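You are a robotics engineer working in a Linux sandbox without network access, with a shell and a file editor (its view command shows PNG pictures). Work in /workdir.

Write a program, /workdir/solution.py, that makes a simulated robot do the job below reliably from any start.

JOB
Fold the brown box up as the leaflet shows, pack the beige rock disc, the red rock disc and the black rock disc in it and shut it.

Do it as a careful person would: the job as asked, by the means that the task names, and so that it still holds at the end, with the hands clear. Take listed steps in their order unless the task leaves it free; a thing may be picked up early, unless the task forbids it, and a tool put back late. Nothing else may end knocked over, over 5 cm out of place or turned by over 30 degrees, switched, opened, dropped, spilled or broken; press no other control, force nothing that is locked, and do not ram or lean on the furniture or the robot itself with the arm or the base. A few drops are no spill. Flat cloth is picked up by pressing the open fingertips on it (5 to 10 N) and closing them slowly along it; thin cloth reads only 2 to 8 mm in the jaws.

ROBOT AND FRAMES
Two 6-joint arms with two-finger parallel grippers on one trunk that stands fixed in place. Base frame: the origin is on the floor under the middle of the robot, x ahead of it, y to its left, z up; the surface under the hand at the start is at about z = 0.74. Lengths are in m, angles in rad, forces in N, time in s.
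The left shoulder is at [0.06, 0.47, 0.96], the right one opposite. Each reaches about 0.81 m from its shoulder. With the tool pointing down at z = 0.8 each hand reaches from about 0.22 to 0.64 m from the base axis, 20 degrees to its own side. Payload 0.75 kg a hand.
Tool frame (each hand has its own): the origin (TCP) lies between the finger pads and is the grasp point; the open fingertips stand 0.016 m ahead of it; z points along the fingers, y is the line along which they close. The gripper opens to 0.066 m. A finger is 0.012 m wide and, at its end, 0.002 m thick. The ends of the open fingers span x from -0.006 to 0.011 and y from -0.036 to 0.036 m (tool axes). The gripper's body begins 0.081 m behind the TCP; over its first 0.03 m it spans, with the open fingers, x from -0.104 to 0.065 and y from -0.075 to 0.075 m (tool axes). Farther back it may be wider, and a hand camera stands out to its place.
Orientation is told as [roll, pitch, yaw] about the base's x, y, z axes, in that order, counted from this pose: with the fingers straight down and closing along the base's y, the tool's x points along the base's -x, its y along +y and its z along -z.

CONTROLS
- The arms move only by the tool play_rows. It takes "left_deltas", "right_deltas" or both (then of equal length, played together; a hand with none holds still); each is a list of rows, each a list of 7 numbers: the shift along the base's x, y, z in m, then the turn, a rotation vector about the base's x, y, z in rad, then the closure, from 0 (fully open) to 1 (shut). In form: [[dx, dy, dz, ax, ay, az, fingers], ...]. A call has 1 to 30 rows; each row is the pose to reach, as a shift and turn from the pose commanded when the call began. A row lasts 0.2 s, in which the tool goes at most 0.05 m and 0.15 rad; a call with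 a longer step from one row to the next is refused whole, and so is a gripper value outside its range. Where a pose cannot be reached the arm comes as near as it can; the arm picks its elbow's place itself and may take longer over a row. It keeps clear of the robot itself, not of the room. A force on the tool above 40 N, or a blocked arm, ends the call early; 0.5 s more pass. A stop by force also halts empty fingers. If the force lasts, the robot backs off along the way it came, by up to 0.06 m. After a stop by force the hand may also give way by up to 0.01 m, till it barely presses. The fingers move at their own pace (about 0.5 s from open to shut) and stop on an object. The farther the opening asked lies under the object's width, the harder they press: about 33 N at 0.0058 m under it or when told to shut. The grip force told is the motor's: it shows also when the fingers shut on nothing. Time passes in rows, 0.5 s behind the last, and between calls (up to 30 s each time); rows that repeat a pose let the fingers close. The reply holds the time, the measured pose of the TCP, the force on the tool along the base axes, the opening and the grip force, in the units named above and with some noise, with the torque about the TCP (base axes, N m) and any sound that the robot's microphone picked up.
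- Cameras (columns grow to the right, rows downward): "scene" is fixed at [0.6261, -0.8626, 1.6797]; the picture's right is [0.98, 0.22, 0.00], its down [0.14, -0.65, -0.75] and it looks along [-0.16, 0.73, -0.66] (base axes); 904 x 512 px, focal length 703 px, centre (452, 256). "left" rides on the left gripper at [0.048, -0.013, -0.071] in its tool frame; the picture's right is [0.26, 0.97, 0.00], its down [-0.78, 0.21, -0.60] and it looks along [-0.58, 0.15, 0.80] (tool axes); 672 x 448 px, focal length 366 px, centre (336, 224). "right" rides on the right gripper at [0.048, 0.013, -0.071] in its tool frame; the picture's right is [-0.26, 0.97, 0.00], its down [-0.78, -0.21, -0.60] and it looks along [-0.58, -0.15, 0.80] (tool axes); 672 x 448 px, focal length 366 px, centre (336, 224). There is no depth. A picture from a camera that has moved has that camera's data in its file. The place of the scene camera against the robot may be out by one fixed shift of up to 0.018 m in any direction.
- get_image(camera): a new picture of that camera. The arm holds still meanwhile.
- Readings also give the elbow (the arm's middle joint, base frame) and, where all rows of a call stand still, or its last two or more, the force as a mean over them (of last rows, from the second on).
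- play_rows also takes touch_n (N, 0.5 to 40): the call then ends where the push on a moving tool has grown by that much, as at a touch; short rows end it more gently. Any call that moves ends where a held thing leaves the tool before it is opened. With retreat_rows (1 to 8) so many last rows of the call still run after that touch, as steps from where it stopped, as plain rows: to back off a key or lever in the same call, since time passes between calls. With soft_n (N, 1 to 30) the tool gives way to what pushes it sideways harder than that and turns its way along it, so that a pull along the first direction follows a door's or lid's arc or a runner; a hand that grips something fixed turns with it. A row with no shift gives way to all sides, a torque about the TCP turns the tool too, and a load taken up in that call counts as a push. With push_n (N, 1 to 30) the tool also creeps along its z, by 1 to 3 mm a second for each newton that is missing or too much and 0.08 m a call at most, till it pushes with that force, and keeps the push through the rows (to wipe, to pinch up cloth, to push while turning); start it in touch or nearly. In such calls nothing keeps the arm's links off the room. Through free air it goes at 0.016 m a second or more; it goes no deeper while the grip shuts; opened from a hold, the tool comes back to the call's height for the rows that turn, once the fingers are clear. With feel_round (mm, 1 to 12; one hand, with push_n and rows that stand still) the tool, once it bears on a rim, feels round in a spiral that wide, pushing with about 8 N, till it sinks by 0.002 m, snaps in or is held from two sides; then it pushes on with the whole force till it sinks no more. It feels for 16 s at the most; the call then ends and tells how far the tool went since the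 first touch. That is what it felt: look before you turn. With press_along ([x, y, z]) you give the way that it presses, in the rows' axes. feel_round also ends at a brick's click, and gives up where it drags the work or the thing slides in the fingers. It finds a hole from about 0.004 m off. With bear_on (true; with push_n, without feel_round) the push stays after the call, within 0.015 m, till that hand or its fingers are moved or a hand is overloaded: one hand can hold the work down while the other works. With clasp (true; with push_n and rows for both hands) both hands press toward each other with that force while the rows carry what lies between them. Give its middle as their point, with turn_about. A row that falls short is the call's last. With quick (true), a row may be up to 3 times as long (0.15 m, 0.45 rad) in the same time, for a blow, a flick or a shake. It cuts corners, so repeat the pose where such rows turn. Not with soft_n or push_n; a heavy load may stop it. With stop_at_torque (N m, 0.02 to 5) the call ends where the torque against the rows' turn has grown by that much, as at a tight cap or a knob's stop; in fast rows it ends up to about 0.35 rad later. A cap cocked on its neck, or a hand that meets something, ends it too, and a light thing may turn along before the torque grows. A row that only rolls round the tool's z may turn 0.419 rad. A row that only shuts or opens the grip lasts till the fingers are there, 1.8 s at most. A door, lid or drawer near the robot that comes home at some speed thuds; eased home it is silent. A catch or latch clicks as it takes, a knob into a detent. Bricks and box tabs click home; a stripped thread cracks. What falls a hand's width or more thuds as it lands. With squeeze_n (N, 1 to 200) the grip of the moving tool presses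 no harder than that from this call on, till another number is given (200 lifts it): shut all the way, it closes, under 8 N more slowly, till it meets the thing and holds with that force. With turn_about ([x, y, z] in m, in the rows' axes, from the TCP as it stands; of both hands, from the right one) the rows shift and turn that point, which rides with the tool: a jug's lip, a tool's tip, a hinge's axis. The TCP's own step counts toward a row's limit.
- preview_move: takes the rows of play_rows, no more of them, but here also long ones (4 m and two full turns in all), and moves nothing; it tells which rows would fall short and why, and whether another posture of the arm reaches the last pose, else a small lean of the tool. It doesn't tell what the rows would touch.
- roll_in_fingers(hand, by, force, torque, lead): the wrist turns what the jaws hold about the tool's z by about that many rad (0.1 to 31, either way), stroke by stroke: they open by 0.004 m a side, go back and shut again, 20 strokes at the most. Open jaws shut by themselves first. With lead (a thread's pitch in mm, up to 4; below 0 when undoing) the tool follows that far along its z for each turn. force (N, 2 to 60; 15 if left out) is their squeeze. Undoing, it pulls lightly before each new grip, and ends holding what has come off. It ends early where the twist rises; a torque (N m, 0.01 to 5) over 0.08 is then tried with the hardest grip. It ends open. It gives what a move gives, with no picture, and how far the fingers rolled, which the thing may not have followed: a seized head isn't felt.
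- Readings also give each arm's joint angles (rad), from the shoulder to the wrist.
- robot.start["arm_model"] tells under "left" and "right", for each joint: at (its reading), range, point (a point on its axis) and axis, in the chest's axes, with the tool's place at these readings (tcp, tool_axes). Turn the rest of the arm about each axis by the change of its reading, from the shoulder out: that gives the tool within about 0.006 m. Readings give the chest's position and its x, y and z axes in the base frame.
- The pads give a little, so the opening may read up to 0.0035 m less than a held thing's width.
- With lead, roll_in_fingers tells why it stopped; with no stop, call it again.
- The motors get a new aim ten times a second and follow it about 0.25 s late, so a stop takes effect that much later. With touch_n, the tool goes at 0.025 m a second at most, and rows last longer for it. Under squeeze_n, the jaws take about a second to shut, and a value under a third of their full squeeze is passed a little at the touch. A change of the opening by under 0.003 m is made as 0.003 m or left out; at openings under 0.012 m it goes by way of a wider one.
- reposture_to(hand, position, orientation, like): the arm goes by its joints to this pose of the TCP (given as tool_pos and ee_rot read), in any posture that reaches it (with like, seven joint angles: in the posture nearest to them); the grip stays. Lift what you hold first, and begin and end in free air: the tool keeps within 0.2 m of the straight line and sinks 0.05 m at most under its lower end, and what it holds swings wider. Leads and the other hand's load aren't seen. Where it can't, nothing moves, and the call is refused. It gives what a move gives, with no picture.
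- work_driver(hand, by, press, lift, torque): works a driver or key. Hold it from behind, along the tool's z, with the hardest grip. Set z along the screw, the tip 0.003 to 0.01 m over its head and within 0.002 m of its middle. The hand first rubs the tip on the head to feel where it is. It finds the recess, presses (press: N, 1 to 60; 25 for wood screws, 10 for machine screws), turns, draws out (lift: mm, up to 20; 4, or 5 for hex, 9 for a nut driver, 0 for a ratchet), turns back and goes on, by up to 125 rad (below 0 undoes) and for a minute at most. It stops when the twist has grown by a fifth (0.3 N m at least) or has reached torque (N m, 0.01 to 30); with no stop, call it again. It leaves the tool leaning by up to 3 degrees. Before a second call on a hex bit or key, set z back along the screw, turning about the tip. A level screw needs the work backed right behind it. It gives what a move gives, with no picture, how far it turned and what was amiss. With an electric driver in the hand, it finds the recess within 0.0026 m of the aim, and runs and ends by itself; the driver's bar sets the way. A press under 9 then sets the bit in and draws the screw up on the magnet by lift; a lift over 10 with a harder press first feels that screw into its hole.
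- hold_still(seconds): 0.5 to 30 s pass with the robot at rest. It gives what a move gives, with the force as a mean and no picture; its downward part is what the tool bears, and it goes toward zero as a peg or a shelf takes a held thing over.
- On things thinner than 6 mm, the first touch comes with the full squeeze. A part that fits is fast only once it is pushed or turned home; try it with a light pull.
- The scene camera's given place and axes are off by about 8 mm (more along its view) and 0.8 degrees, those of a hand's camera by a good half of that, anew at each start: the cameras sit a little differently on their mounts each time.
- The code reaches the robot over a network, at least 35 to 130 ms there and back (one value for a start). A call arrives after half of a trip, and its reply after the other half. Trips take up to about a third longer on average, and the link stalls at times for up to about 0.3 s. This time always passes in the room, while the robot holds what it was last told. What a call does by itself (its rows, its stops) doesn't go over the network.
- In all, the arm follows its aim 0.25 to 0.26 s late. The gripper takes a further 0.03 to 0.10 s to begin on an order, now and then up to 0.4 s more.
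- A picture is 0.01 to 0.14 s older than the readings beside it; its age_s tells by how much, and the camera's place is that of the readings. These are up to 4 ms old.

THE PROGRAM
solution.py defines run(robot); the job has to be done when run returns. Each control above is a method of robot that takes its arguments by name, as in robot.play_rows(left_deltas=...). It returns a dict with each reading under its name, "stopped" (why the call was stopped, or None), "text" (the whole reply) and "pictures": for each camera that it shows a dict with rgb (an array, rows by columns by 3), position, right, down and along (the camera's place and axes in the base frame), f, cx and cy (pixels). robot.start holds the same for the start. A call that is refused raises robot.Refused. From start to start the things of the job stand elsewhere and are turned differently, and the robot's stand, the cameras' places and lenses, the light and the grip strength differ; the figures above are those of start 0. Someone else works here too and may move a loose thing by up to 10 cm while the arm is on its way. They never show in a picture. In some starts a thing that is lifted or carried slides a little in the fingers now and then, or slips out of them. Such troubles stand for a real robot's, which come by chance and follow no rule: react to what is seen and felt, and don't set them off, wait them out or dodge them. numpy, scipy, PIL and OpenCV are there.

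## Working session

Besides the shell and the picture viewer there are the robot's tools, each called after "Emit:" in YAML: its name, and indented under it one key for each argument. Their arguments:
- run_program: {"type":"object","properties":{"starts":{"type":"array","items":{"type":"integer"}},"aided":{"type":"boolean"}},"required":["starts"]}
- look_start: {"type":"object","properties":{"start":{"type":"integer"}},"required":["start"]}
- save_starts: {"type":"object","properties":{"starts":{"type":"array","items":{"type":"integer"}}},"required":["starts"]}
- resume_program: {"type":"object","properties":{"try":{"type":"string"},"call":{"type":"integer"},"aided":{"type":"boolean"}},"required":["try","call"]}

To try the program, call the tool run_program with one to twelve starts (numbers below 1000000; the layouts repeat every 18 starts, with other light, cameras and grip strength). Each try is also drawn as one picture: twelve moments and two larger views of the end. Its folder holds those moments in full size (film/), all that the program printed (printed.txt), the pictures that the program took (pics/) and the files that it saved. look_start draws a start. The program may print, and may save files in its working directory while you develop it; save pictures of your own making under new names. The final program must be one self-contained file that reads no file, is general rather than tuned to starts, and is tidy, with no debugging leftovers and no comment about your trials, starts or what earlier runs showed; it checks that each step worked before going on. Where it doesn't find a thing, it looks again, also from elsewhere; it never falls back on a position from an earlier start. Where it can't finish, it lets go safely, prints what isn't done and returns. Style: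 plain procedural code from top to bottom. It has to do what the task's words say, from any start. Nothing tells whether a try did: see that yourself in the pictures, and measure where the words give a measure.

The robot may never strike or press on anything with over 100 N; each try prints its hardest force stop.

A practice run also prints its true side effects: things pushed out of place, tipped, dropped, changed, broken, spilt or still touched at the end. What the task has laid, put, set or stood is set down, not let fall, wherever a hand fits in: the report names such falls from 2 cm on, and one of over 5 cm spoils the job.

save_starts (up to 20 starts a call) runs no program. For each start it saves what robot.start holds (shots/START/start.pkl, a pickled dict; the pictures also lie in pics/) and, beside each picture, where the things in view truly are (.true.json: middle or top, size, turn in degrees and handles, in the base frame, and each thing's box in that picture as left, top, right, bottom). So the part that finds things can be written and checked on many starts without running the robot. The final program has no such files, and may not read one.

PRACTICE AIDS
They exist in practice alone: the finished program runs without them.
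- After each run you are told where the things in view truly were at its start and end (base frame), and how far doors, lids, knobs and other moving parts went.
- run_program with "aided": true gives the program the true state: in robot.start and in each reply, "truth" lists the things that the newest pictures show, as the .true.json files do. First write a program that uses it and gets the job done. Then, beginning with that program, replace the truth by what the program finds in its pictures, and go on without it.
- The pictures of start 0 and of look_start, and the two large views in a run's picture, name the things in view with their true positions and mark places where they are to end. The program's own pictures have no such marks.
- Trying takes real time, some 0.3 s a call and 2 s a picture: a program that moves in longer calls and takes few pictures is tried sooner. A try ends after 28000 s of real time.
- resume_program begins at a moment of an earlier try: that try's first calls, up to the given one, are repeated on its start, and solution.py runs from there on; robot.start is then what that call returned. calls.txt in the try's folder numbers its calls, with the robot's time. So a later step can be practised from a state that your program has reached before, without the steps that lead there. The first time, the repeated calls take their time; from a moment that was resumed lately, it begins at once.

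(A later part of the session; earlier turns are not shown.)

```bash
cd /workdir; cat src/5_move.py src/6_fold.py
```

```text
# ---------------------------------------------------------------- moving

def call(name, **arguments):
    reply = getattr(S['robot'], name)(**arguments)
    if name != 'get_image':
        S['reading'] = reply
        S['clicks'] += ''.join(re.findall('heard:.*', reply['text'])).count('click')
    return reply


def row(pose, width=None, push=None, finger=0.):
    """A pose with the jaws' opening (mm) and a push (N; downward, or a vector in the box frame) of a fingertip."""
    return pose[0], pose[1], width, -UP * push if np.isscalar(push) else push, finger


def command_for(hand, pose, push=None, finger=0.):
    """What to command so that the soft, sticking joints really take a pose and push there."""
    q, limit = inverse(hand, pose)
    if limit < 0 or abs(q - inverse(hand, S['aim'][hand])[0]).max() > 1.2:
        raise Trouble(f'a pose is out of the {hand} arm\'s reach')
    bent = q.copy()
    if push is not None:
        p, R, points, directions = forward(hand, q)
        bent += np.cross(directions, p + R @ (TIP + [0, finger * 1e-3, 0]) - points) @ box_axes() @ push / STIFFNESS
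    S['sense'][hand] = np.clip(S['sense'][hand] + (bent - S['bent'][hand]) / 0.003, -1, 1)
    S['bent'][hand], S['aim'][hand] = bent, pose
    return forward(hand, bent - S['calibration'][hand][:6] - sag(hand, q) + S['bias'][hand] + FRICTION * S['sense'][hand])[:2]


def take_stock(hand):
    """Plans on from where the hand is."""
    S['aim'][hand], S['bent'][hand] = tool(hand), joints(hand) + S['calibration'][hand][:6]


def lose_commands():
    """Any stop sets the commanded poses of both hands to where they are."""
    for hand in HANDS:
        S['command'][hand] = forward(hand, joints(hand) - sag(hand, joints(hand)))[:2]
        S['adrift'].add(hand)


def closure(hand):
    return float(np.clip(1 - S['width'][hand] / OPEN, 0, 1))


def anchor(hand):
    """After a stop the commanded pose is known only roughly; this sets it anew. The hand has to be in free air."""
    p, R = S['command'][hand]
    call('reposture_to', hand=hand, position=p.tolist(), orientation=Rotation.from_matrix(R @ DOWN).as_euler('xyz').tolist(),
         like=np.insert(inverse(hand, (p, R))[0], 2, 0).tolist())
    S['adrift'].discard(hand)


def drive(paths, squeeze=None):
    """Plays a list of poses or rows for each hand, together."""
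    plan, options = [{} for _ in range(max(map(len, paths.values())))], {'squeeze_n': squeeze} if squeeze else {}
    for hand, path in paths.items():
        for k, goals in enumerate(plan):
            p, R, width, push, finger = (*path[min(k, len(path) - 1)], None, None, 0.)[:5]
            S['width'][hand] = S['width'][hand] if width is None else width
            goals[hand] = command_for(hand, (p, R), push, finger), closure(hand)
    while plan:
        rows, reached, last = {hand: [] for hand in plan[0]}, [], dict(S['command'])
        for k, goals in enumerate(plan):
            n = max(len(between(last[hand], goals[hand][0], 0.048, 0.145)) for hand in rows)
            reached += [k] * (n - 1) + [k + 1]
            for hand, (goal, fingers) in goals.items():
                rows[hand] += [(pose, fingers) for pose in between(last[hand], goal, 1, 10, n)]
                last[hand] = goal
        reply = call('play_rows', **options, **{hand + '_deltas': [
            [*(p - S['command'][hand][0]).tolist(), *to_rotvec(R @ S['command'][hand][1].T).tolist(), fingers]
            for (p, R), fingers in rows[hand][:30]] for hand in rows})
        options, played = {}, min(len(reached), 30)
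        if reply['stopped']:
            kept = {hand: (S['command'][hand], closure(hand)) for hand in HANDS}
            lose_commands()
            if 'left the tool' not in reply['stopped']:
                raise Trouble(reply['stopped'])
            played = int(re.search(r'row (\d+)', reply['stopped']).group(1))
            plan = [{**kept, **goals} for goals in plan[reached[played - 1]:] or plan[-1:] * 2]
        elif 'out of reach' in reply['text']:
            lose_commands()
            raise Trouble('an arm fell short')
        else:
            S['command'].update({hand: rows[hand][played - 1][0] for hand in rows})
            plan = plan[reached[played - 1]:]


def move(hand, pose, step=12, width=None):
    """Goes straight to a pose, so many mm in a row."""
    drive({hand: [row(p, width) for p in between(S['aim'][hand], pose, step * 1e-3) + [pose]]})


def raised(pose, high):
    return np.r_[pose[0][:2], max(pose[0][2], TABLE + high * 1e-3)], pose[1]


def route(hand, pose, high):
    """The way to a pose: up to a height (mm), across as the joints go, and down."""
    a, b = raised(S['aim'][hand], high), raised(pose, high)
    qa, qb = inverse(hand, a)[0], inverse(hand, b)[0]
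    n = int(max(np.linalg.norm(b[0] - a[0]) / 0.04, abs(qb - qa).max() / 0.14)) + 1
    across = [raised(forward(hand, qa + (qb - qa) * k / n)[:2], (a[0][2] + (b[0][2] - a[0][2]) * k / n - TABLE) * 1e3)
              for k in range(1, n)]
    return between(S['aim'][hand], a, 0.03) + across + [b] + between(b, pose, 0.025) + [pose]


def joint_error(hand):
    return np.clip(inverse(hand, S['aim'][hand])[0] - S['calibration'][hand][:6] - joints(hand), -0.02, 0.02)


def learn(hand, error):
    S['bias'][hand] = np.clip(S['bias'][hand] + error, -0.018, 0.018)


def travel(hand, pose, width=None, high=90):
    """Takes the empty hand to a pose in free air, and learns from how well it got there."""
    if hand in S['adrift']:
        move(hand, raised(S['aim'][hand], high), 25)
        anchor(hand)
    learn(hand, -0.3 * S['bias'][hand])
    drive({hand: [row(p, width if k > 2 else None) for k, p in enumerate(route(hand, pose, high))]}, 200)
    learn(hand, 0.5 * joint_error(hand))


def trim(hand):
    """Takes out what is left of the error of a hand that touches nothing."""
    for _ in range(3):
        if np.linalg.norm(tool(hand)[0] - S['aim'][hand][0]) < 0.0012:
            break
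        error, sense = joint_error(hand), S['sense'][hand]
        S['sense'][hand] = np.where(abs(error) > 0.002, np.sign(error), sense)
        learn(hand, 0.7 * np.where(S['sense'][hand] * sense > 0, error, 0.5 * error))
        drive({hand: [S['aim'][hand]] * 2})


def choose(hand, options, poses, cost=lambda *option: 0):
    """The option whose poses leave the arm the most room."""
    rated = []
    for option in options:
        path = poses(*option)
        q = np.array([inverse(hand, pose)[0] for pose in path])
        least = min(min(room(hand, pose) for pose in path), 1) - 2 * (abs(np.diff(q, axis=0)) > 2).any()
        rated.append((3 * least - cost(*option) - 0.05 * abs(q[:, 5]).max(), least, option))
    _, least, option = max(rated, default=(0, -1, None))
    if least < 0:
        raise Trouble(f'the {hand} arm has no room to work here')
    return option


def press(hand, pose, force, finger=0.):
    drive({hand: between(S['aim'][hand], pose, 0.004) + [row(pose, None, force * k, finger) for k in (0.3, 0.6, 1, 1)]})


def grip(hand, force):
    """Shuts the jaws where they are; returns what they read."""
    drive({hand: [row(S['aim'][hand], 0)] * 4}, force)
    return opening(hand)


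def lift(hand, by=80, width=None):
    pose = S['aim'][hand]
    drive({hand: [row(pose, width)] * (2 if width is None else 3) + between(pose, shifted(pose, UP * by * 1e-3), 0.016)})


def park(hand):
    """Takes an empty hand away from the box."""
    if S['aim'][hand][0][2] < TABLE + 0.05:
        lift(hand)
    if np.linalg.norm(S['aim'][hand][0] - PARK[hand][0]) > 0.03 or hand in S['adrift']:
        travel(hand, PARK[hand], OPEN, box_height() + 45)


def wait(seconds):
    call('hold_still', seconds=seconds)


# ---------------------------------------------------------------- holding and shifting the box

def astride(point, outward, tilt, finger, s, psi):
    """Pose with a fingertip on a point and the jaws closing in the upright plane along outward.

    The hand leans inward by tilt and sideways by psi; s tells which finger is the outer one.
    """
    outward = np.array(outward, float)
    across = outward * cos(tilt) + UP * sin(tilt)
    return at(point, turn(across, np.radians(psi)) @ axes(outward * sin(tilt) - UP * cos(tilt), s * across), s * finger)


def at_side(side, out, y, z, tilt, finger, s, psi):
    """The same across a side wall's hinge, so far outside it."""
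    return astride([-SIDE[side] * (96.5 + out), y, z], [-SIDE[side], 0, 0], tilt, finger, s, psi)


def either_way(leans):
    return [(s, psi) for s in (1, -1) for psi in leans]


def swung(pose, y, angle):
    """A pose turned about the line along X that lies on the table at y."""
    Q, point = turn(box_axes()[:, 0], np.radians(angle)), from_box([0, y, 0])
    return point + Q @ (pose[0] - point), Q @ pose[1]


def riding(pose, place):
    """The poses of a hand that takes the box along to another place."""
    n = int(np.linalg.norm((place - S['place']) * [1, 1, 0.15]) / 0.008) + 2
    stops = [S['place'] + (place - S['place']) * k for k in np.linspace(0, 1, n)]
    return [(from_box(to_box(pose[0]), stop), box_axes(stop) @ box_axes().T @ pose[1]) for stop in stops]


def hold(hand, point, leans, width, force):
    """Holds the card down on the table with both fingertips, leaning by the first (azimuth, tilt) that leaves room."""
    def pose(s, k, up=0):
        return at([*point, CARD + up], axes(lean(*leans[k]), s * heading(leans[k][0] + 90)))

    way = choose(hand, either_way(range(len(leans))), lambda s, k: [pose(s, k), pose(s, k, 50)], lambda s, k: 0.2 * k)
    travel(hand, pose(*way, 12), width, 75)
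    trim(hand)
    press(hand, pose(*way), force)


def carry(place):
    """Takes a standing side wall with the left hand and slides the box to a place; the hand keeps hold."""
    def pose(side, s, psi, r=21):
        angle = S['folds'][side]
        return at_side(side, r * cos(angle), 0, HALF + 1 + r * sin(angle), angle - 90, 0, s, psi)

    way = choose('left', [(side, *way) for side in HANDS if S['folds'][side] > 50 for way in either_way(range(-30, 31, 10))],
                 lambda *way: [pose(*way, 60)] + riding(pose(*way), place)[::2],
                 lambda side, s, psi: 0.02 * abs(psi) + (side == 'right'))
    travel('left', pose(*way, 60), 30)
    move('left', pose(*way))
    if not 0.8 < grip('left', 30) < 9:
        raise Trouble('the side wall is not in the jaws')
    path = riding(pose(*way), place)
    drive({'left': path + path[-1:]})
    S['place'] = place


def drag(place):
    """Slides the flat blank to a place, with the left hand's fingertips pressed on its base. That cannot turn it."""
    def pose(azimuth, tilt, s, up=0):
        return at([0, 30, CARD + up], axes(lean(azimuth, tilt), s * heading(azimuth + 90)))

    way = choose('left', [(azimuth, tilt, s) for azimuth in range(0, 360, 45) for tilt in (0, 20) for s in (1, -1)],
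                 lambda *way: [pose(*way, 50)] + riding(pose(*way), place)[::3], lambda azimuth, tilt, s: 0.02 * tilt)
    travel('left', pose(*way, 12), OPEN)
    trim('left')
    press('left', pose(*way), 14)
    path, push = riding(pose(*way), place), 14 * (0.4 * unit(to_box(from_box([0, 0, 0], place))) - UP)
    drive({'left': [row(stop, None, push) for stop in path + path[-1:]] + [row(path[-1], None, 10)] * 2})
    S['place'] = place


def holding(hand):
    return tip(hand)[2] < 20


def settle(work):
    """Brings the box to where the arms can do a piece of work."""
    for _ in range(3):
        place = work_place(work)
        if np.allclose(place, S['place']):
            return
        park('right')
        if has_handle():
            carry(place)
            lift('left', 70, 30)
        else:
            drag(place)
            lift('left', 70)
        look()


def pin_corner():
    """Sees to it that the right hand holds the flat blank where the left can raise its left side."""
    if not holding('right') or spare('first side', S['place'])[0] < 0:
        settle('first side')
    if not holding('right'):
        hold('right', (100, -75), [(140, 30), (120, 30), (100, 35), (140, 20), (120, 20), (105, 45)], 44, 14)


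def pin_blank():
    """Sees to it that the right hand holds the blank where the left can work on it."""
    if not holding('right') or spare('ears', S['place'])[0] < 0:
        settle('ears')
    if not holding('right'):
        park('left')
        hold('right', (15, -125), [(115, 48)], 50, 12)


# ---------------------------------------------------------------- side walls and ears

SIDE_HEIGHT = 43.3


def side_edge(angle):
    """The outer corner of a side wall's edge: how far outside its hinge, and how high over the base."""
    return np.array([SIDE_HEIGHT * cos(angle) + HALF * sin(angle), SIDE_HEIGHT * sin(angle) - HALF * cos(angle) - HALF])


def biting(side, tilt, width, s, psi, up=0):
    """Pose with the inner fingertip on the base, so placed that the open jaws span the side wall's edge."""
    inside = min(61 - side_edge(S['folds'][side])[0], 47)
    return at_side(side, -inside - 1, 0, CARD + 3 * abs(sin(psi)) + up, tilt, -width / 2 - 1 - (tilt > 0), s, psi)


def bite_stroke(start, inside):
    """Wall angle, lean and opening along a bite. The edge clings to the outer pad; a steep wall is then pushed over."""
    stroke, height = [], max(side_edge(start)[1], 0)
    for angle in np.arange(start, 140, 0.5):
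        edge = side_edge(angle) + [inside, 0]
        tilt = np.degrees(np.arctan2(edge[1], edge[0]) - np.arcsin(min(1, height / np.linalg.norm(edge))))
        if start > 36:
            tilt = np.clip(tilt, 37 * (angle - start) / (105 - start), 37)
        if tilt > 37:
            break
        width = edge @ [cos(tilt), sin(tilt)] if angle < 90 + tilt else (
            (inside * sin(angle) + HALF * cos(angle) + HALF) / sin(angle - tilt))
        stroke.append((angle, tilt, width))
    keys = stroke[:1]
    for key in stroke[1:-1]:
        if key[1] - keys[-1][1] > min(2.6, 0.8 + 0.4 * len(keys)) or keys[-1][2] - key[2] > 1.5:
            keys.append(key)
    return keys + stroke[-1:]


def bite_side(side):
    """With one fingertip standing on the base, the other pad takes the wall's edge and rocks it further up."""
    start = S['folds'][side]
    flat, steep, reach = start < 6, start > 36, side_edge(start)[0]
    first, span = -3 if flat else 1, min(61, 47 + reach)

    def rocked(tilt, width, under, force):
        return row(biting(side, tilt, min(width, OPEN), s, psi), min(width - under, OPEN), force, -s * width / 2)

    s, psi = choose('left', either_way(range(-25, 26, 5)), lambda *way: [biting(side, t, 60, *way) for t in (-3, 12, 24, 37)],
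                    lambda s, psi: 0.03 * abs(psi))
    travel('left', biting(side, first, OPEN, s, psi, 10 + side_edge(start)[1]), OPEN, 70)
    trim('left')
    press('left', biting(side, first, OPEN, s, psi), 19, -s * OPEN / 2)
    drive({'left': [rocked(first, span, 8, 19)] * 6}, 10 if flat else 5)
    stroke = bite_stroke(start, span - reach + np.clip(opening('left') - span + (1.5 if flat else 0.7), -5, 4))
< truncated lines 345-358 >
...> 58:
            return
        pin()
        bite_side(side)
    raise Trouble(f'the {side} side does not come up')


def crease_side(side, force):
    """The outer finger takes the standing wall over to the inside and presses it down there for a while."""
    def pose(angle, s, psi, out=0, up=0):
        r = np.interp(angle, [75, 136], [28, 34])
        return at_side(side, r * cos(angle) + HALF * sin(angle) + out, 0,
                       HALF + r * sin(angle) - HALF * cos(angle) + 3 * abs(sin(psi)) + up, 0, OPEN / 2, s, psi)

    start = min(S['folds'][side], 88)
    s, psi = choose('left', either_way(range(-25, 26, 5)),
                    lambda *way: [pose(start, *way, 14, 30), pose(start, *way, 14), pose(151, *way)], lambda s, psi: 0.03 * abs(psi))
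    travel('left', pose(start, s, psi, 14, 10), OPEN)
    trim('left')
    drive({'left': [pose(start, s, psi, out) for out in (13, 7)] + [pose(a, s, psi) for a, in blend([[start], [136]], 5.5)]
           + [row(pose(136 + 15 * k, s, psi), None, force * k, s * OPEN / 2) for k in (0.25, 0.5, 0.75, 1, 1)]})
    wait(10)
    drive({'left': [pose(a, s, psi) for a in np.linspace(151, 100, 7)] + [pose(100, s, psi, 12, up) for up in (5, 25, 50)]})
    look({side: 90, side + ' front ear': -20, side + ' back ear': -20})


def roll_ear(side, end):
    """Takes an ear by its faces and rolls it in as far as the finger between it and the wall allows."""
    name, sx, sy = f'{side} {end} ear', -SIDE[side], 1 if end == 'back' else -1
    start, wall = S['folds'][name], S['folds'][side]

    def pose(angle, s, slant, up=0):
        R, t = folded({side: np.interp(angle, [0, 40], [wall, 87]), name: angle})[name]
        Q = folded({side: 88, name: angle})[name][0]
        return at(R @ [sx * 120.5, sy * 89.3, 0] + t + UP * up, axes(Q @ [-sx * cos(slant), sy * sin(slant), 0], s * Q[:, 2]))

    way = choose('left', either_way((-10, 0, 10, 20)),
                 lambda *way: [pose(start, *way, 40)] + [pose(a, *way) for a in np.linspace(start, 158, 7)],
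                 lambda s, slant: 0.017 * abs(slant))
    travel('left', pose(start, *way, 35), 36)
    trim('left')
    move('left', pose(start, *way))
    if 0.8 < grip('left', 16) < 9:
        drive({'left': [pose(a, *way) for a, in blend([[start], [158], [158]], 8)]})
        wait(2)
        drive({'left': [pose(a, *way) for a, in blend([[158], [84]], 8)]})
        start = 82
    lift('left', 60, 24)
    look({name: start})


def tuck_ear(side, end, goal):
    """With one finger outside the wall, the other draws the rolled ear on, nearly flat against the wall."""
    name, sy = f'{side} {end} ear', 1 if end == 'back' else -1

    def jaws(y, inner, outer, s, psi, z=19):
        return row(at_side(side, inner, sy * (58.3 + y), z, 0, (inner - outer) / 2, s, psi), outer - inner)

    keys = [(16 + 48 * cos(S['folds'][name] - 6) / sin(S['folds'][name] - 6), -35, 15), (2, -35, 14), (-10, -35, 11),
            (-20, -31, 5), (-30, -23, 2), (-35, 42 * sin(goal) / cos(goal) - HALF, HALF)]
    back = [(-35, -18, 2), (-35, -26, 3), (-35, -34, 4), (-36, -42, 5), (-38, -49, 6), (-40, -55, 8)]
    way = choose('left', either_way(range(-15, 16, 5)),
                 lambda *way: [jaws(*keys[k], *way, z) for k in (0, 1, -1) for z in (19, 60)], lambda s, psi: 0.03 * abs(psi))
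    travel('left', jaws(*keys[0], *way, 55)[:2], 50, 70)
    trim('left')
    drive({'left': [jaws(*keys[0], *way, z) for z in (42, 30)] + [jaws(*key, *way) for key in blend(keys + keys[-1:] * 5, 7)]
           + [jaws(*key, *way) for key in back] + [jaws(*back[-1], *way, z) for z in (19, 30, 45, 60, 80)]})
    look({name: 88})


def fold_sides():
    look({side: S['folds'][side] for side in HANDS})
    stand_side('left', pin_corner)
    park('right')
    stand_side('right', pin_blank)
    for side in HANDS:
        for force in (15, 19, 23):
            if S['folds'][side] < 87:
                pin_blank()
                crease_side(side, force)
        if S['folds'][side] < 84:
            raise Trouble(f'the {side} side does not stay up')


def fold_ears():
    for end in ('back', 'front'):
        for side in HANDS:
            name, goal = f'{side} {end} ear', 168 if end == 'back' else 164
            for _ in range(5):
                if S['folds'][name] < 84:
                    pin_blank()
                if S['folds'][name] < 60:
                    roll_ear(side, end)
                elif S['folds'][name] < 84:
                    tuck_ear(side, end, goal)
                    goal = min(goal + 3, 172)
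            if S['folds'][name] < 80:
                raise Trouble(f'the {name} does not stay in')
    lift('right')


# ---------------------------------------------------------------- the front wall

def front_jaws(y, z, tilt, width, force=0, x=22):
    """Row for the right hand across the front wall, told by its lower, outer fingertip."""
    return row(astride([x, y, z], [0, 1, 0], tilt, -width / 2, 1, 27), width, force)


def front_stroke(keys, squeeze=None):
    drive({'right': [front_jaws(*key) for key in blend([(*key, 0)[:5] for key in keys + keys[-1:]], [4, 4, 2.5, 6, 6])]}, squeeze)


def raise_front():
    """The left hand tips the box up for one finger of the right to get under its front, which that then lifts."""
    carry(work_place('front'))
    look(free=False)
    grasp = S['aim']['left']
    tipping = [shifted(swung(grasp, 252, -5 * k), UP * 0.004 * k) for k in (0, 0.25, 0.5, 0.75, 1)]
    drive({'left': tipping + tipping[-1:]})
    travel('right', front_jaws(-180, 16, 50, 60)[:2], 60)
    trim('right')
    front_stroke([(-180, 16, 50, 60), (-165, 12, 50, 60), (-145, 9, 50, 60)], 20)
    drive({'left': tipping[::-1] + tipping[:1]})
    lift('left', 70, 30)
    look()
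    hold_floor()
    front_stroke([(-146, 7, 50, 60), (-143, 14, 50, 56), (-135, 28, 50, 45), (-125, 41, 48, 35), (-113, 53, 45, 26),
                  (-99, 63, 42, 26), (-84, 70, 40, 26), (-70, 73, 38, 26), (-90, 66, 42, 26), (-112, 52, 45, 26),
                  (-135, 36, 45, 26), (-150, 25, 45, 26), (-172, 38, 45, 26), (-190, 30, 45, 26)])
    look({'front': 30, 'top': 0, 'inner': 0}, False)
    if S['folds']['front'] < 20:
        raise Trouble('the front did not come up')


def hold_floor():
    hold('left', (-10, 24), [(-80, 25)], 34, 14)


def roll_front():
    """From under the raised front, one finger rolls the inner wall over it, while the other stands the front up."""
    front_stroke([(-190, 30, 45, 26), (-170, 20, 45, 0), (-140, 18, 47, 0), (-127, 30, 47, 0), (-130, 33.5, 46, 20),
                  (-143, 21, 45, 55), (-133, 23, 45, 62), (-117, 26, 45, 64), (-100, 26, 45, 64), (-86, 23, 45, 64),
                  (-75, 20, 43, 62), (-66.5, 12, 44, 59), (-62.8, 11, 38, 53), (-62.8, 11, 25, 45), (-62.8, 11, 14.5, 36),
                  (-62.8, 11, 6.5, 26)], 12)
    wait(5)
    front_stroke([(-62.8, 11, 6.5, 26), (-67, 12, 2, 38, 3)], 200)


def click_front():
    """Presses the inner wall against the front, and draws it down until its tabs click into their slots."""
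    front_stroke([(-67, 12, 2, 38, 3), (-67, 4, 0, 38, 10), (-62.5, 4, 0, 29, 6), (-62.5, 4, 0, 14, 4), (-62.5, 4, 0, 8, 4)])
    wait(1)
    if not 6 < opening('right') < 13:
        raise Trouble('the inner wall did not come down')
    for _ in range(4):
        front_stroke([(-62.5, 4, 0, 8), (-64.5, 5, 0, 15), (-64.5, 18, 0, 15, -3), (-62, 14, 0, 8), (-62, 9, 0, 8, 12)], 12)
        if S['clicks'] >= 2:
            front_stroke([(-62, 9, 0, 8), (-75, 9, 0, 33), (-75, 9, 0, 33), (-75, 60, 0, 33)], 200)
            return
    raise Trouble('the tabs did not click')


def fold_front():
    if S['clicks'] < 2:
        if S['folds']['front'] < 20:
            raise_front()
        else:
            settle('front')
            hold_floor()
            travel('right', front_jaws(*((-190, 30, 45, 26) if S['folds']['inner'] < 85 else (-80, 62, 2, 56)))[:2], 56)
            trim('right')
        if S['folds']['inner'] < 85:
            roll_front()
        else:
            front_stroke([(-80, 62, 2, 56), (-80, 14, 2, 56), (-67, 12, 2, 38, 3)])
        click_front()
        park('left')
    S['folds'].update(front=89, top=84, inner=96)
    look(free=False)
    travel('right', front_jaws(-57, 58, 0, 0)[:2], 0, 60)
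    trim('right')
    press('right', front_jaws(-57, 46, 0, 0)[:2], 15)
    lift('right', 20)


# ---------------------------------------------------------------- back wall, lid wings and flap

def on_wing(side, s, slant, back, lid, wing, up=0):
    name, sx = side + ' wing', -SIDE[side]
    z = np.array([-sx * sin(slant), -cos(slant), 0])
    return on_panel(name, {'back': back, 'lid': lid, name: wing}, np.array([sx * 109, 183, 0]) - z * up, z, [0, 0, s])


def roll_wing(side, s, slant, back, lid, start, goal):
    """Rolls a wing that is in the left hand's jaws, and lets it go."""
    rest = 0.55 * (goal - 11)
    drive({'left': [on_wing(side, s, slant, back, lid, a) for a, in blend([[start], [goal], [goal]], 7)]})
    wait(3)
    drive({'left': [on_wing(side, s, slant, back, lid, a) for a, in blend([[goal], [rest], [rest]], 8)]})
    drive({'left': [row(on_wing(side, s, slant, back, lid, rest, up), 24) for up in (0, 0, 0, 10, 25, 45, 70, 90)]})
    look({side + ' wing': rest, 'back': back - 2, 'lid': lid - 8})


def take_front():
    travel('right', front_jaws(-72, 58, 0, 28)[:2], 28, 60)
    trim('right')
    move('right', front_jaws(-72, 12, 0, 28)[:2])
    if not 6 < grip('right', 25) < 12:
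        raise Trouble('the front wall is not in the jaws')


def raise_lid():
    """Tips the box forward to get at the left wing, and by it folds the back wall and the lid; then rolls the wing."""
    bends = [(45, 0), (91, 0), (40, 65), (45, 30)]
    s, = choose('left', [(1,), (-1,)], lambda s: [swung(on_wing('left', s, 25, 0, 0, 0, up), -62.8, 45) for up in (45, 0)]
                + [on_wing('left', s, 25, *key) for key in blend([(*b, 0) for b in bends] + [(45, 30, 135), (45, 30, 65)], 10)])
    grasp, flat = tool('right'), on_wing('left', s, 25, 0, 0, 0)
    drive({'right': [swung(grasp, -62.8, a) for a, in blend([[0], [45], [45]], 4)]})
    travel('left', swung(on_wing('left', s, 25, 0, 0, 0, 45), -62.8, 45), 46, 250)
    trim('left')
    move('left', swung(flat, -62.8, 45))
    caught = 0.8 < grip('left', 25) < 9
    tilts = [a for a, in blend([[45], [0], [0]], 3)]
    lowering = {'right': [swung(grasp, -62.8, a) for a in tilts] + [row(grasp, None, force) for force in (5, 10)]}
    if not caught:
        drive({'left': [row(swung(on_wing('left', s, 25, 0, 0, 0, up), -62.8, 45), 46) for up in (0, 0, 0, 20, 45)]})
        drive(lowering)
        raise Trouble('the left wing is not in the jaws')
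    drive({**lowering, 'left': [swung(on_wing('left', s, 25, 45 - a, 0, 0), -62.8, a) for a in tilts]})
    for a, b, seconds in zip(bends, bends[1:], (4, 3, 0.5)):
        drive({'left': [on_wing('left', s, 25, *key, 0) for key in blend([a, b, b], 5)]})
        wait(seconds)
    roll_wing('left', s, 25, *bends[-1], 0, 135)


def take_wing(side):
    slant, goal = (25, 135) if side == 'left' else (10, 120)
    folds = S['folds']['back'], S['folds']['lid']
    start = S['folds'][side + ' wing']
    s, = choose('left', [(1,), (-1,)], lambda s: [on_wing(side, s, slant, *folds, *key)
                                                  for key in blend([(start, 50), (start, 0), (goal, 0), (65, 0), (65, 90)], 15)])
    travel('left', on_wing(side, s, slant, *folds, start, 45), 40, 185)
    trim('left')
    move('left', on_wing(side, s, slant, *folds, start))
    if not 0.8 < grip('left', 25) < 9:
        raise Trouble(f'the {side} wing is not in the jaws')
    roll_wing(side, s, slant, *folds, start, goal)


def tuck_wing(side, goal):
    """With one finger behind the lid, the other draws the rolled wing on, nearly flat against the lid."""
    name, sx = side + ' wing', -SIDE[side]

    def jaws(x, inner, outer, s, psi, up=0):
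        return row(on_panel('lid', S['folds'], [sx * (92.6 + x), 182 + up, (inner + outer) / 2],
                            [sx * sin(psi), -cos(psi), 0], [0, 0, s]), inner - outer)

    keys = [(20 + 34 * cos(S['folds'][name] - 5), 22, -14), (4, 25, -11), (-6, 25, -6), (-15, 22, -3), (-23, 15, -HALF),
            (-26, HALF - 31 * sin(goal) / cos(goal), -HALF)]
    back = [(-25, 12, -2), (-26, 20, -3), (-28, 30, -5), (-30, 42, -10)]
    way = choose('left', either_way(range(-10, 11, 5)),
                 lambda *way: [jaws(*key, *way, up) for key in (keys[0], keys[-1], back[-1]) for up in (0, 85)],
                 lambda s, psi: 0.03 * abs(psi))
    travel('left', jaws(*keys[0], *way, 40)[:2], 36, 185)
    trim('left')
    drive({'left': [jaws(*keys[0], *way, up) for up in (25, 10)] + [jaws(*key, *way) for key in blend(keys + keys[-1:] * 8, 5)]
           + [jaws(*key, *way) for key in back] + [jaws(*back[-1], *way, up) for up in (0, 15, 35, 60, 85)]})
    look({name: 90})


def fold_wing(side):
    name, goal = side + ' wing', 168
    for _ in range(5):
        if S['folds'][name] < 45:
            take_wing(side)
        elif S['folds'][name] < 84:
            tuck_wing(side, goal)
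            goal = 171
    if S['folds'][name] < 82:
        raise Trouble(f'the {name} does not stay in')


def roll_flap(goal):
    """Rolls the flap only so far that it will still spring against the front wall, which keeps the lid shut."""
    start = S['folds']['back'], S['folds']['lid'], S['folds']['flap']

    def pose(s, back, lid, flap, r=18):
        return on_panel('flap', {'back': back, 'lid': lid, 'flap': flap}, [-10, 218 + r, 0], [sin(15), -cos(15), 0], [0, 0, s])

    end = 24, 20, 0.55 * (goal - 14)
    keys = blend([start, (8, 3, 60), (8, 3, goal), (8, 3, goal), end, end], 5.5)
    s, = choose('left', [(1,), (-1,)], lambda s: [pose(s, *start, 63)] + [pose(s, *key) for key in keys] + [pose(s, *end, 68)])
    travel('left', pose(s, *start, 63), 40, 200)
    trim('left')
    move('left', pose(s, *start))
    if not 0.8 < grip('left', 25) < 9:
        raise Trouble('the flap is not in the jaws')
    drive({'left': [pose(s, *key) for key in keys] + [row(pose(s, *end, r), 26) for r in (18, 18, 18, 28, 43, 68)]})
    look({'back': 18, 'lid': 22, 'flap': end[2]})


def fold_back():
    if S['folds']['left wing'] < 84:
        settle('front')
        take_front()
        if S['folds']['back'] + S['folds']['lid'] < 25:
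            raise_lid()
        else:
            drive({'right': [row(S['aim']['right'], None, force) for force in (5, 10)]})
        fold_wing('left')
        lift('right', 70, 30)
        look()


def fold_lid():
    settle('lid')
    park('left')
    hold('right', (30, 4), [(112, 31)], 64, 20)
    fold_wing('right')
    for goal in (130, 135, 140):
        if S['folds']['flap'] < 52:
            roll_flap(goal)
    if S['folds']['flap'] < 52:
        raise Trouble('the flap does not stay bent')
    lift('right')
    park('left')
```

```bash
cd /workdir; sed -n 140,185p src/6_fold.py | head -5; grep -n "def bite_side" src/6_fold.py; awk '/def bite_side/,/def crease_side/' src/6_fold.py; cat src/7_pack.py
```

```text
        if tilt > 37:
            break
        width = edge @ [cos(tilt), sin(tilt)] if angle < 90 + tilt else (
            (inside * sin(angle) + HALF * cos(angle) + HALF) / sin(angle - tilt))
        stroke.append((angle, tilt, width))
152:def bite_side(side):
def bite_side(side):
    """With one fingertip standing on the base, the other pad takes the wall's edge and rocks it further up."""
    start = S['folds'][side]
    flat, steep, reach = start < 6, start > 36, side_edge(start)[0]
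    first, span = -3 if flat else 1, min(61, 47 + reach)

    def rocked(tilt, width, under, force):
        return row(biting(side, tilt, min(width, OPEN), s, psi), min(width - under, OPEN), force, -s * width / 2)

    s, psi = choose('left', either_way(range(-25, 26, 5)), lambda *way: [biting(side, t, 60, *way) for t in (-3, 12, 24, 37)],
                    lambda s, psi: 0.03 * abs(psi))
    travel('left', biting(side, first, OPEN, s, psi, 10 + side_edge(start)[1]), OPEN, 70)
    trim('left')
    press('left', biting(side, first, OPEN, s, psi), 19, -s * OPEN / 2)
    drive({'left': [rocked(first, span, 8, 19)] * 6}, 10 if flat else 5)
    stroke = bite_stroke(start, span - reach + np.clip(opening('left') - span + (1.5 if flat else 0.7), -5, 4))
    under = 1.5 if steep else 6
    drive({'left': [rocked(tilt, width, under, np.interp(tilt, [20, 37], [19, 15])) for _, tilt, width in stroke + stroke[-1:] * 2]},
          11 if steep else None)
    rest, slack = 0.58 * (stroke[-1][0] - 12), np.clip(opening('left') - stroke[-1][2], -6, 3) + 2
    back = [(tilt, width + slack) for angle, tilt, width in stroke[::-1] if angle > rest - 4][::2]
    drive({'left': [rocked(*stroke[-1][1:], under, 7)] * 2 + [rocked(*key, 0, 7) for key in back]
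           + [rocked(back[-1][0], back[-1][1] + more, 0, 4) for more in (4, 8, 12)]})
    lift('left', 60)
    look({side: rest})


def stand_side(side, pin):
    for _ in range(10):
        if S['folds'][side] > 58:
            return
        pin()
        bite_side(side)
    raise Trouble(f'the {side} side does not come up')


def crease_side(side, force):
# ---------------------------------------------------------------- packing and shutting

SEATS = np.array([(-48, 22), (48, 22), (0, 12), (-55, -12), (55, -12), (0, -15)])


def on_disc(foot, azimuth, tilt, s, up=0):
    """Pose in which the jaws take a disc low down by its rim, or so many mm above that."""
    R = axes(lean(azimuth, tilt), s * heading(azimuth + 90))
    return foot + (UP * (3 + 4 * sin(tilt) + up) + heading(azimuth) * 6 * sin(tilt) / cos(tilt)) * 1e-3 - R @ TIP, R


def in_box(foot):
    return (abs(to_box(foot)[:2]) < [96, 61]).all()


def find_disc(colour):
    """Looks for a disc with the scene camera, then from above the box and the table."""
    foot = spot_disc(picture('scene'), colour)
    for point in (from_box([0, 0, 0]), [0.5, -0.1, TABLE], [0.35, -0.1, TABLE], [0.55, 0.1, TABLE]):
        if foot is None:
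            overlook('right', np.array(point), 0.3)
            foot = spot_disc(picture('right'), colour)
    if foot is None:
        raise Trouble(f'the {colour} disc is not to be seen')
    return foot


def pack_disc(colour, foot):
    """Takes a disc from where it lies and sets it down in the box; returns where, or None if that came to nothing."""
    def taking(tilt, s, azimuth, up=0):
        outward = foot - JOINT_POINTS[1] * [1, -1, 1]
        return on_disc(foot, np.degrees(np.arctan2(outward[1], outward[0])), tilt, s, up)

    def laying(tilt, s, azimuth, up=0):
        return on_disc(from_box([*seat, CARD]), np.degrees(S['place'][2]) + azimuth, tilt, s, up)

    seat = max(SEATS, key=lambda seat: min([np.linalg.norm(seat - other) for other in S['packed'].values()] + [48]))
    way = choose('right', [(tilt, s, azimuth) for tilt in range(15, 51, 5) for s in (1, -1) for azimuth in (90, 100, 110)],
                 lambda *way: [taking(*way), taking(*way, 70), laying(*way, 70), laying(*way)],
                 lambda tilt, s, azimuth: 0.02 * tilt + 0.005 * abs(azimuth - 90))
    travel('right', taking(*way, 45), 64, 85)
    seen = spot_disc(picture('right'), colour)
    if seen is None or np.linalg.norm(seen - foot) > 0.025:
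        park('right')
        return None
    foot = seen
    move('right', taking(*way, 25))
    move('right', taking(*way), 10)
    if 36 < grip('right', 28) < 45:
        drive({'right': route('right', laying(*way, 55), 80)})
        learn('right', 0.5 * joint_error('right'))
    if 36 < opening('right') < 45:
        look(free=False)
        move('right', laying(*way, 55))
        move('right', laying(*way, -1), 7)
    held = 36 < opening('right') < 45
    lift('right', 75, min(opening('right') + 9, OPEN))
    if held:
        return seat
    park('right')


def pack():
    for colour in ('beige', 'red', 'black'):
        for _ in range(4):
            if colour in S['packed']:
                break
            foot = find_disc(colour)
            seat = to_box(foot)[:2] if in_box(foot) else pack_disc(colour, foot)
            if seat is not None:
                S['packed'][colour] = seat
        if colour not in S['packed']:
            raise Trouble(f'the {colour} disc cannot be packed')
    scene = picture('scene')
    for colour in list(S['packed']):
        foot = spot_disc(scene, colour)
        if foot is not None and not in_box(foot):
            del S['packed'][colour]
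            raise Trouble(f'the {colour} disc lies outside the box')


def on_lid(s, back, lid, tilt, short, off=0):
    """Pose with the fingertips on the outside of the lid, so many mm short of its front edge."""
    R, t = folded({'back': back, 'lid': lid})['lid']
    point = R @ [-15, 218 - short, -HALF - off] + t + np.array([0, cos(tilt), sin(tilt)]) * np.clip((180 - back - lid) / 5, 0, 4)
    return at(point, axes(lean(90, tilt), [s, 0, 0]))


def reach_lid(keys):
    """Brings the left hand behind the lid and takes that along the keys; returns which way round the hand is."""
    s, = choose('left', [(1,), (-1,)], lambda s: [on_lid(s, *key) for key in keys[::2]],
                lambda s: 0.5 * (box_axes()[:, 1] @ on_lid(s, *keys[-1])[1][:, 0] > 0))
    travel('left', shifted(on_lid(s, *keys[0]), box_axes() @ [0, 0.04, 0.02]), 50, 150)
    move('left', on_lid(s, *keys[0]))
    drive({'left': [on_lid(s, *key) for key in keys]})
    return s


def tuck_flap(back, lid):
    """The left hand draws the lid over; the right holds the box, then turns the flap in so that it passes the rim."""
    def at_rim(s, y, z, tilt=20):
        return at([40, y, z], axes(lean(90, tilt), [s, 0, 0]))

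    r, = choose('right', [(1,), (-1,)], lambda s: [at_rim(s, -55, z, 35) for z in (47, 77)],
                lambda s: 0.5 * (at_rim(s, -55, 47, 35)[1][2, 0] > 0))
    travel('right', at_rim(r, -55, 59, 35), 50, 80)
    trim('right')
    press('right', at_rim(r, -55, 47, 35), 10)
    bent = min(lid + 12, 56)
    s = reach_lid(blend([(back, lid, -40, 30, 12), (min(back + 15, 80), bent, -40, 30, 3), (80, bent - 2, -30, 27, 0),
                         (90, bent, -22, 22, 0), (90, max(bent, 43), -22, 20, 0), (90, 56, -25, 22, 0), (90, 56, -25, 22, 0)], 3))
    drive({'right': [S['aim']['right']] * 2 + [at_rim(r, *key) for key in ((-60, 53, 34), (-72, 57, 33), (-84, 60, 30))]})
    drive({'left': [row(on_lid(s, 90, *key), None, 2) for key in blend([(56, -25, 22), (65, -35, 24), (65, -35, 24)], 2)],
           'right': [at_rim(r, -84, 60, tilt) for tilt in (28, 26, 24, 22, 20)]})
    learn('right', 0.5 * joint_error('right'))
    drive({'right': [row(at_rim(r, *key), None, np.array([0, 4, 0])) for key in blend([(-84, 60), (-66, 55), (-52, 50), (-52, 50)], 3)],
           'left': [row(on_lid(s, 90, 65, -35, 24), None, np.array([0, -1.5, -3]))]})
    drive({'left': [row(on_lid(s, 90, a, -35, 26), None, np.array([0, -1.5, -4])) for a in (67, 69, 71, 73, 75, 77, 77)]})
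    drive({'right': [at_rim(r, *key) for key in ((-57, 51), (-65, 53), (-80, 60), (-100, 85))]})
    return s


def shut():
    settle('lid')
    park('left')
    back, lid = S['folds']['back'], S['folds']['lid']
    s = tuck_flap(back, lid) if back + lid < 150 else reach_lid(blend([(back, lid, -35, 26, 12), (90, 77, -35, 26, 0)], 3))
    drive({'left': [row(on_lid(s, 90, a, -35, 26), None, 5) for a in (79, 81, 83, 85, 87, 90, 90, 90)]})
    lift('left')
    for hand in HANDS:
        park(hand)
    wait(5)
    S['folds'].update(LID_STAGES[-1])
    look(others=LID_STAGES)
    park('left')
    if S['folds']['back'] + S['folds']['lid'] < 171:
        raise Trouble('the lid did not stay shut')


# ---------------------------------------------------------------- the job

def survey():
    """Finds the flat blank, and uses it as a pattern to calibrate the arms and cameras."""
    fit, S['place'] = search_box(picture('scene'), range(-180, 180, 3))
    if fit < 0.5:
        raise Trouble('the blank is not to be seen')
    overlook('left', from_box([0, 40, 0]), 0.4)
    S['place'] = search_box(picture('left'), np.degrees(S['place'][2]) + np.arange(-12, 13, 2))[1]
    pics, chance = [], np.random.default_rng(S['tries'])
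    for hand in HANDS:
        views = 0
        for _ in range(2000):
            pose = vantage(hand, from_box([0, chance.uniform(0, 100), 0]), chance.uniform(0.2, 0.32),
                           chance.uniform(-1.2, 1.2) + 0.55 - 0.35 * SIDE[hand], chance.uniform(-0.6, 0.6), chance.uniform(-0.4, 0.7))
            ends = pose[0] - np.outer([0, 0.15], pose[1][:, 2])
            if pose[0][2] < TABLE + 0.08 or ends[:, 0].min() < 0.27 or to_box(ends)[:, 1].max() > 150:
                continue
            if min(min(room(hand, p) for p in between(S['aim'][hand], pose, 0.03)), room(hand, pose)) < 1:
                continue
            move(hand, pose, 35)
            learn(hand, 0.35 * joint_error(hand))
            pics.append(picture(hand))
            views += 1
            if views == 7:
                break
        park(hand)
    pics.append(picture('scene'))
    calibrate(pics)
    for hand in HANDS:
        S['aim'][hand] = forward(hand, inverse(hand, S['aim'][hand])[0] + S['calibration'][hand][:6])[:2]
        S['bent'][hand] = inverse(hand, S['aim'][hand])[0]
    map_table(pics[-1])


def withdraw():
    """Lets go of everything and takes both hands up and away."""
    wait(0.5)
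    for hand in HANDS:
        take_stock(hand)
        holding = S['reading'][hand + '_finger_force'] > 2
        drive({hand: [row(S['aim'][hand], min(opening(hand) + 16 * holding, OPEN))] * 3}, 200)
    for hand in HANDS:
        pose = S['aim'][hand]
        if pose[0][2] < TABLE + 0.2:
            move(hand, shifted(pose, -0.06 * pose[1][:, 2]))
        park(hand)


def begin(robot):
    S.clear()
    S.update(robot=robot, reading=robot.start, clicks=0, tries=0, green={}, folds=dict.fromkeys(HINGES, 0.), adrift=set(),
             place=np.array([0.35, 0.1, 0]), top=np.zeros(MAP_SIZE, np.uint8), things=np.zeros(MAP_SIZE, np.uint8), packed={},
             calibration={'left': np.zeros(12), 'right': np.zeros(12), 'scene': np.zeros(6)}, aim={}, bent={}, command={},
             width=dict.fromkeys(HANDS, OPEN), bias=dict.fromkeys(HANDS, np.zeros(6)), sense=dict.fromkeys(HANDS, np.zeros(6)))
    lose_commands()
    for hand in HANDS:
        take_stock(hand)
    for hand in HANDS:
        park(hand)


# The steps, each with the states in which it may have left the box if it was broken off.
FRONT_STAGES = [{'front': a, 'top': b, 'inner': c} for a, b, c in ((30, 0, 0), (52, 35, 65), (89, 70, 107))]
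BACK_STAGES = [{'back': a, 'lid': b} for a, b in ((20, 0), (45, 0), (43, 25))]
LID_STAGES = [{'back': a, 'lid': b, 'flap': c} for a, b, c in ((45, 30, 62), (55, 50, 62), (85, 68, 62), (88, 91, 87))]
STEPS = (('finding the blank', survey, []), ('folding the sides', fold_sides, []), ('folding the ears', fold_ears, []),
         ('folding the front wall', fold_front, FRONT_STAGES), ('folding the back wall', fold_back, BACK_STAGES),
         ('folding the wings and the flap', fold_lid, []), ('packing the discs', pack, []), ('shutting the box', shut, LID_STAGES))


def run(robot):
    begin(robot)
    for index, (title, step, stages) in enumerate(STEPS):
        for S['tries'] in range(4):
            try:
                if index:
                    look(free=S['tries'] > 0, others=stages if S['tries'] else [])
                step()
                break
            except (Trouble, robot.Refused) as trouble:
                print(f'Trouble while {title}: {trouble}')
                withdraw()
        else:
            print('Not done: ' + ', '.join(step[0] for step in STEPS[index:]))
            return
    print('The box is folded, packed and shut.')
```

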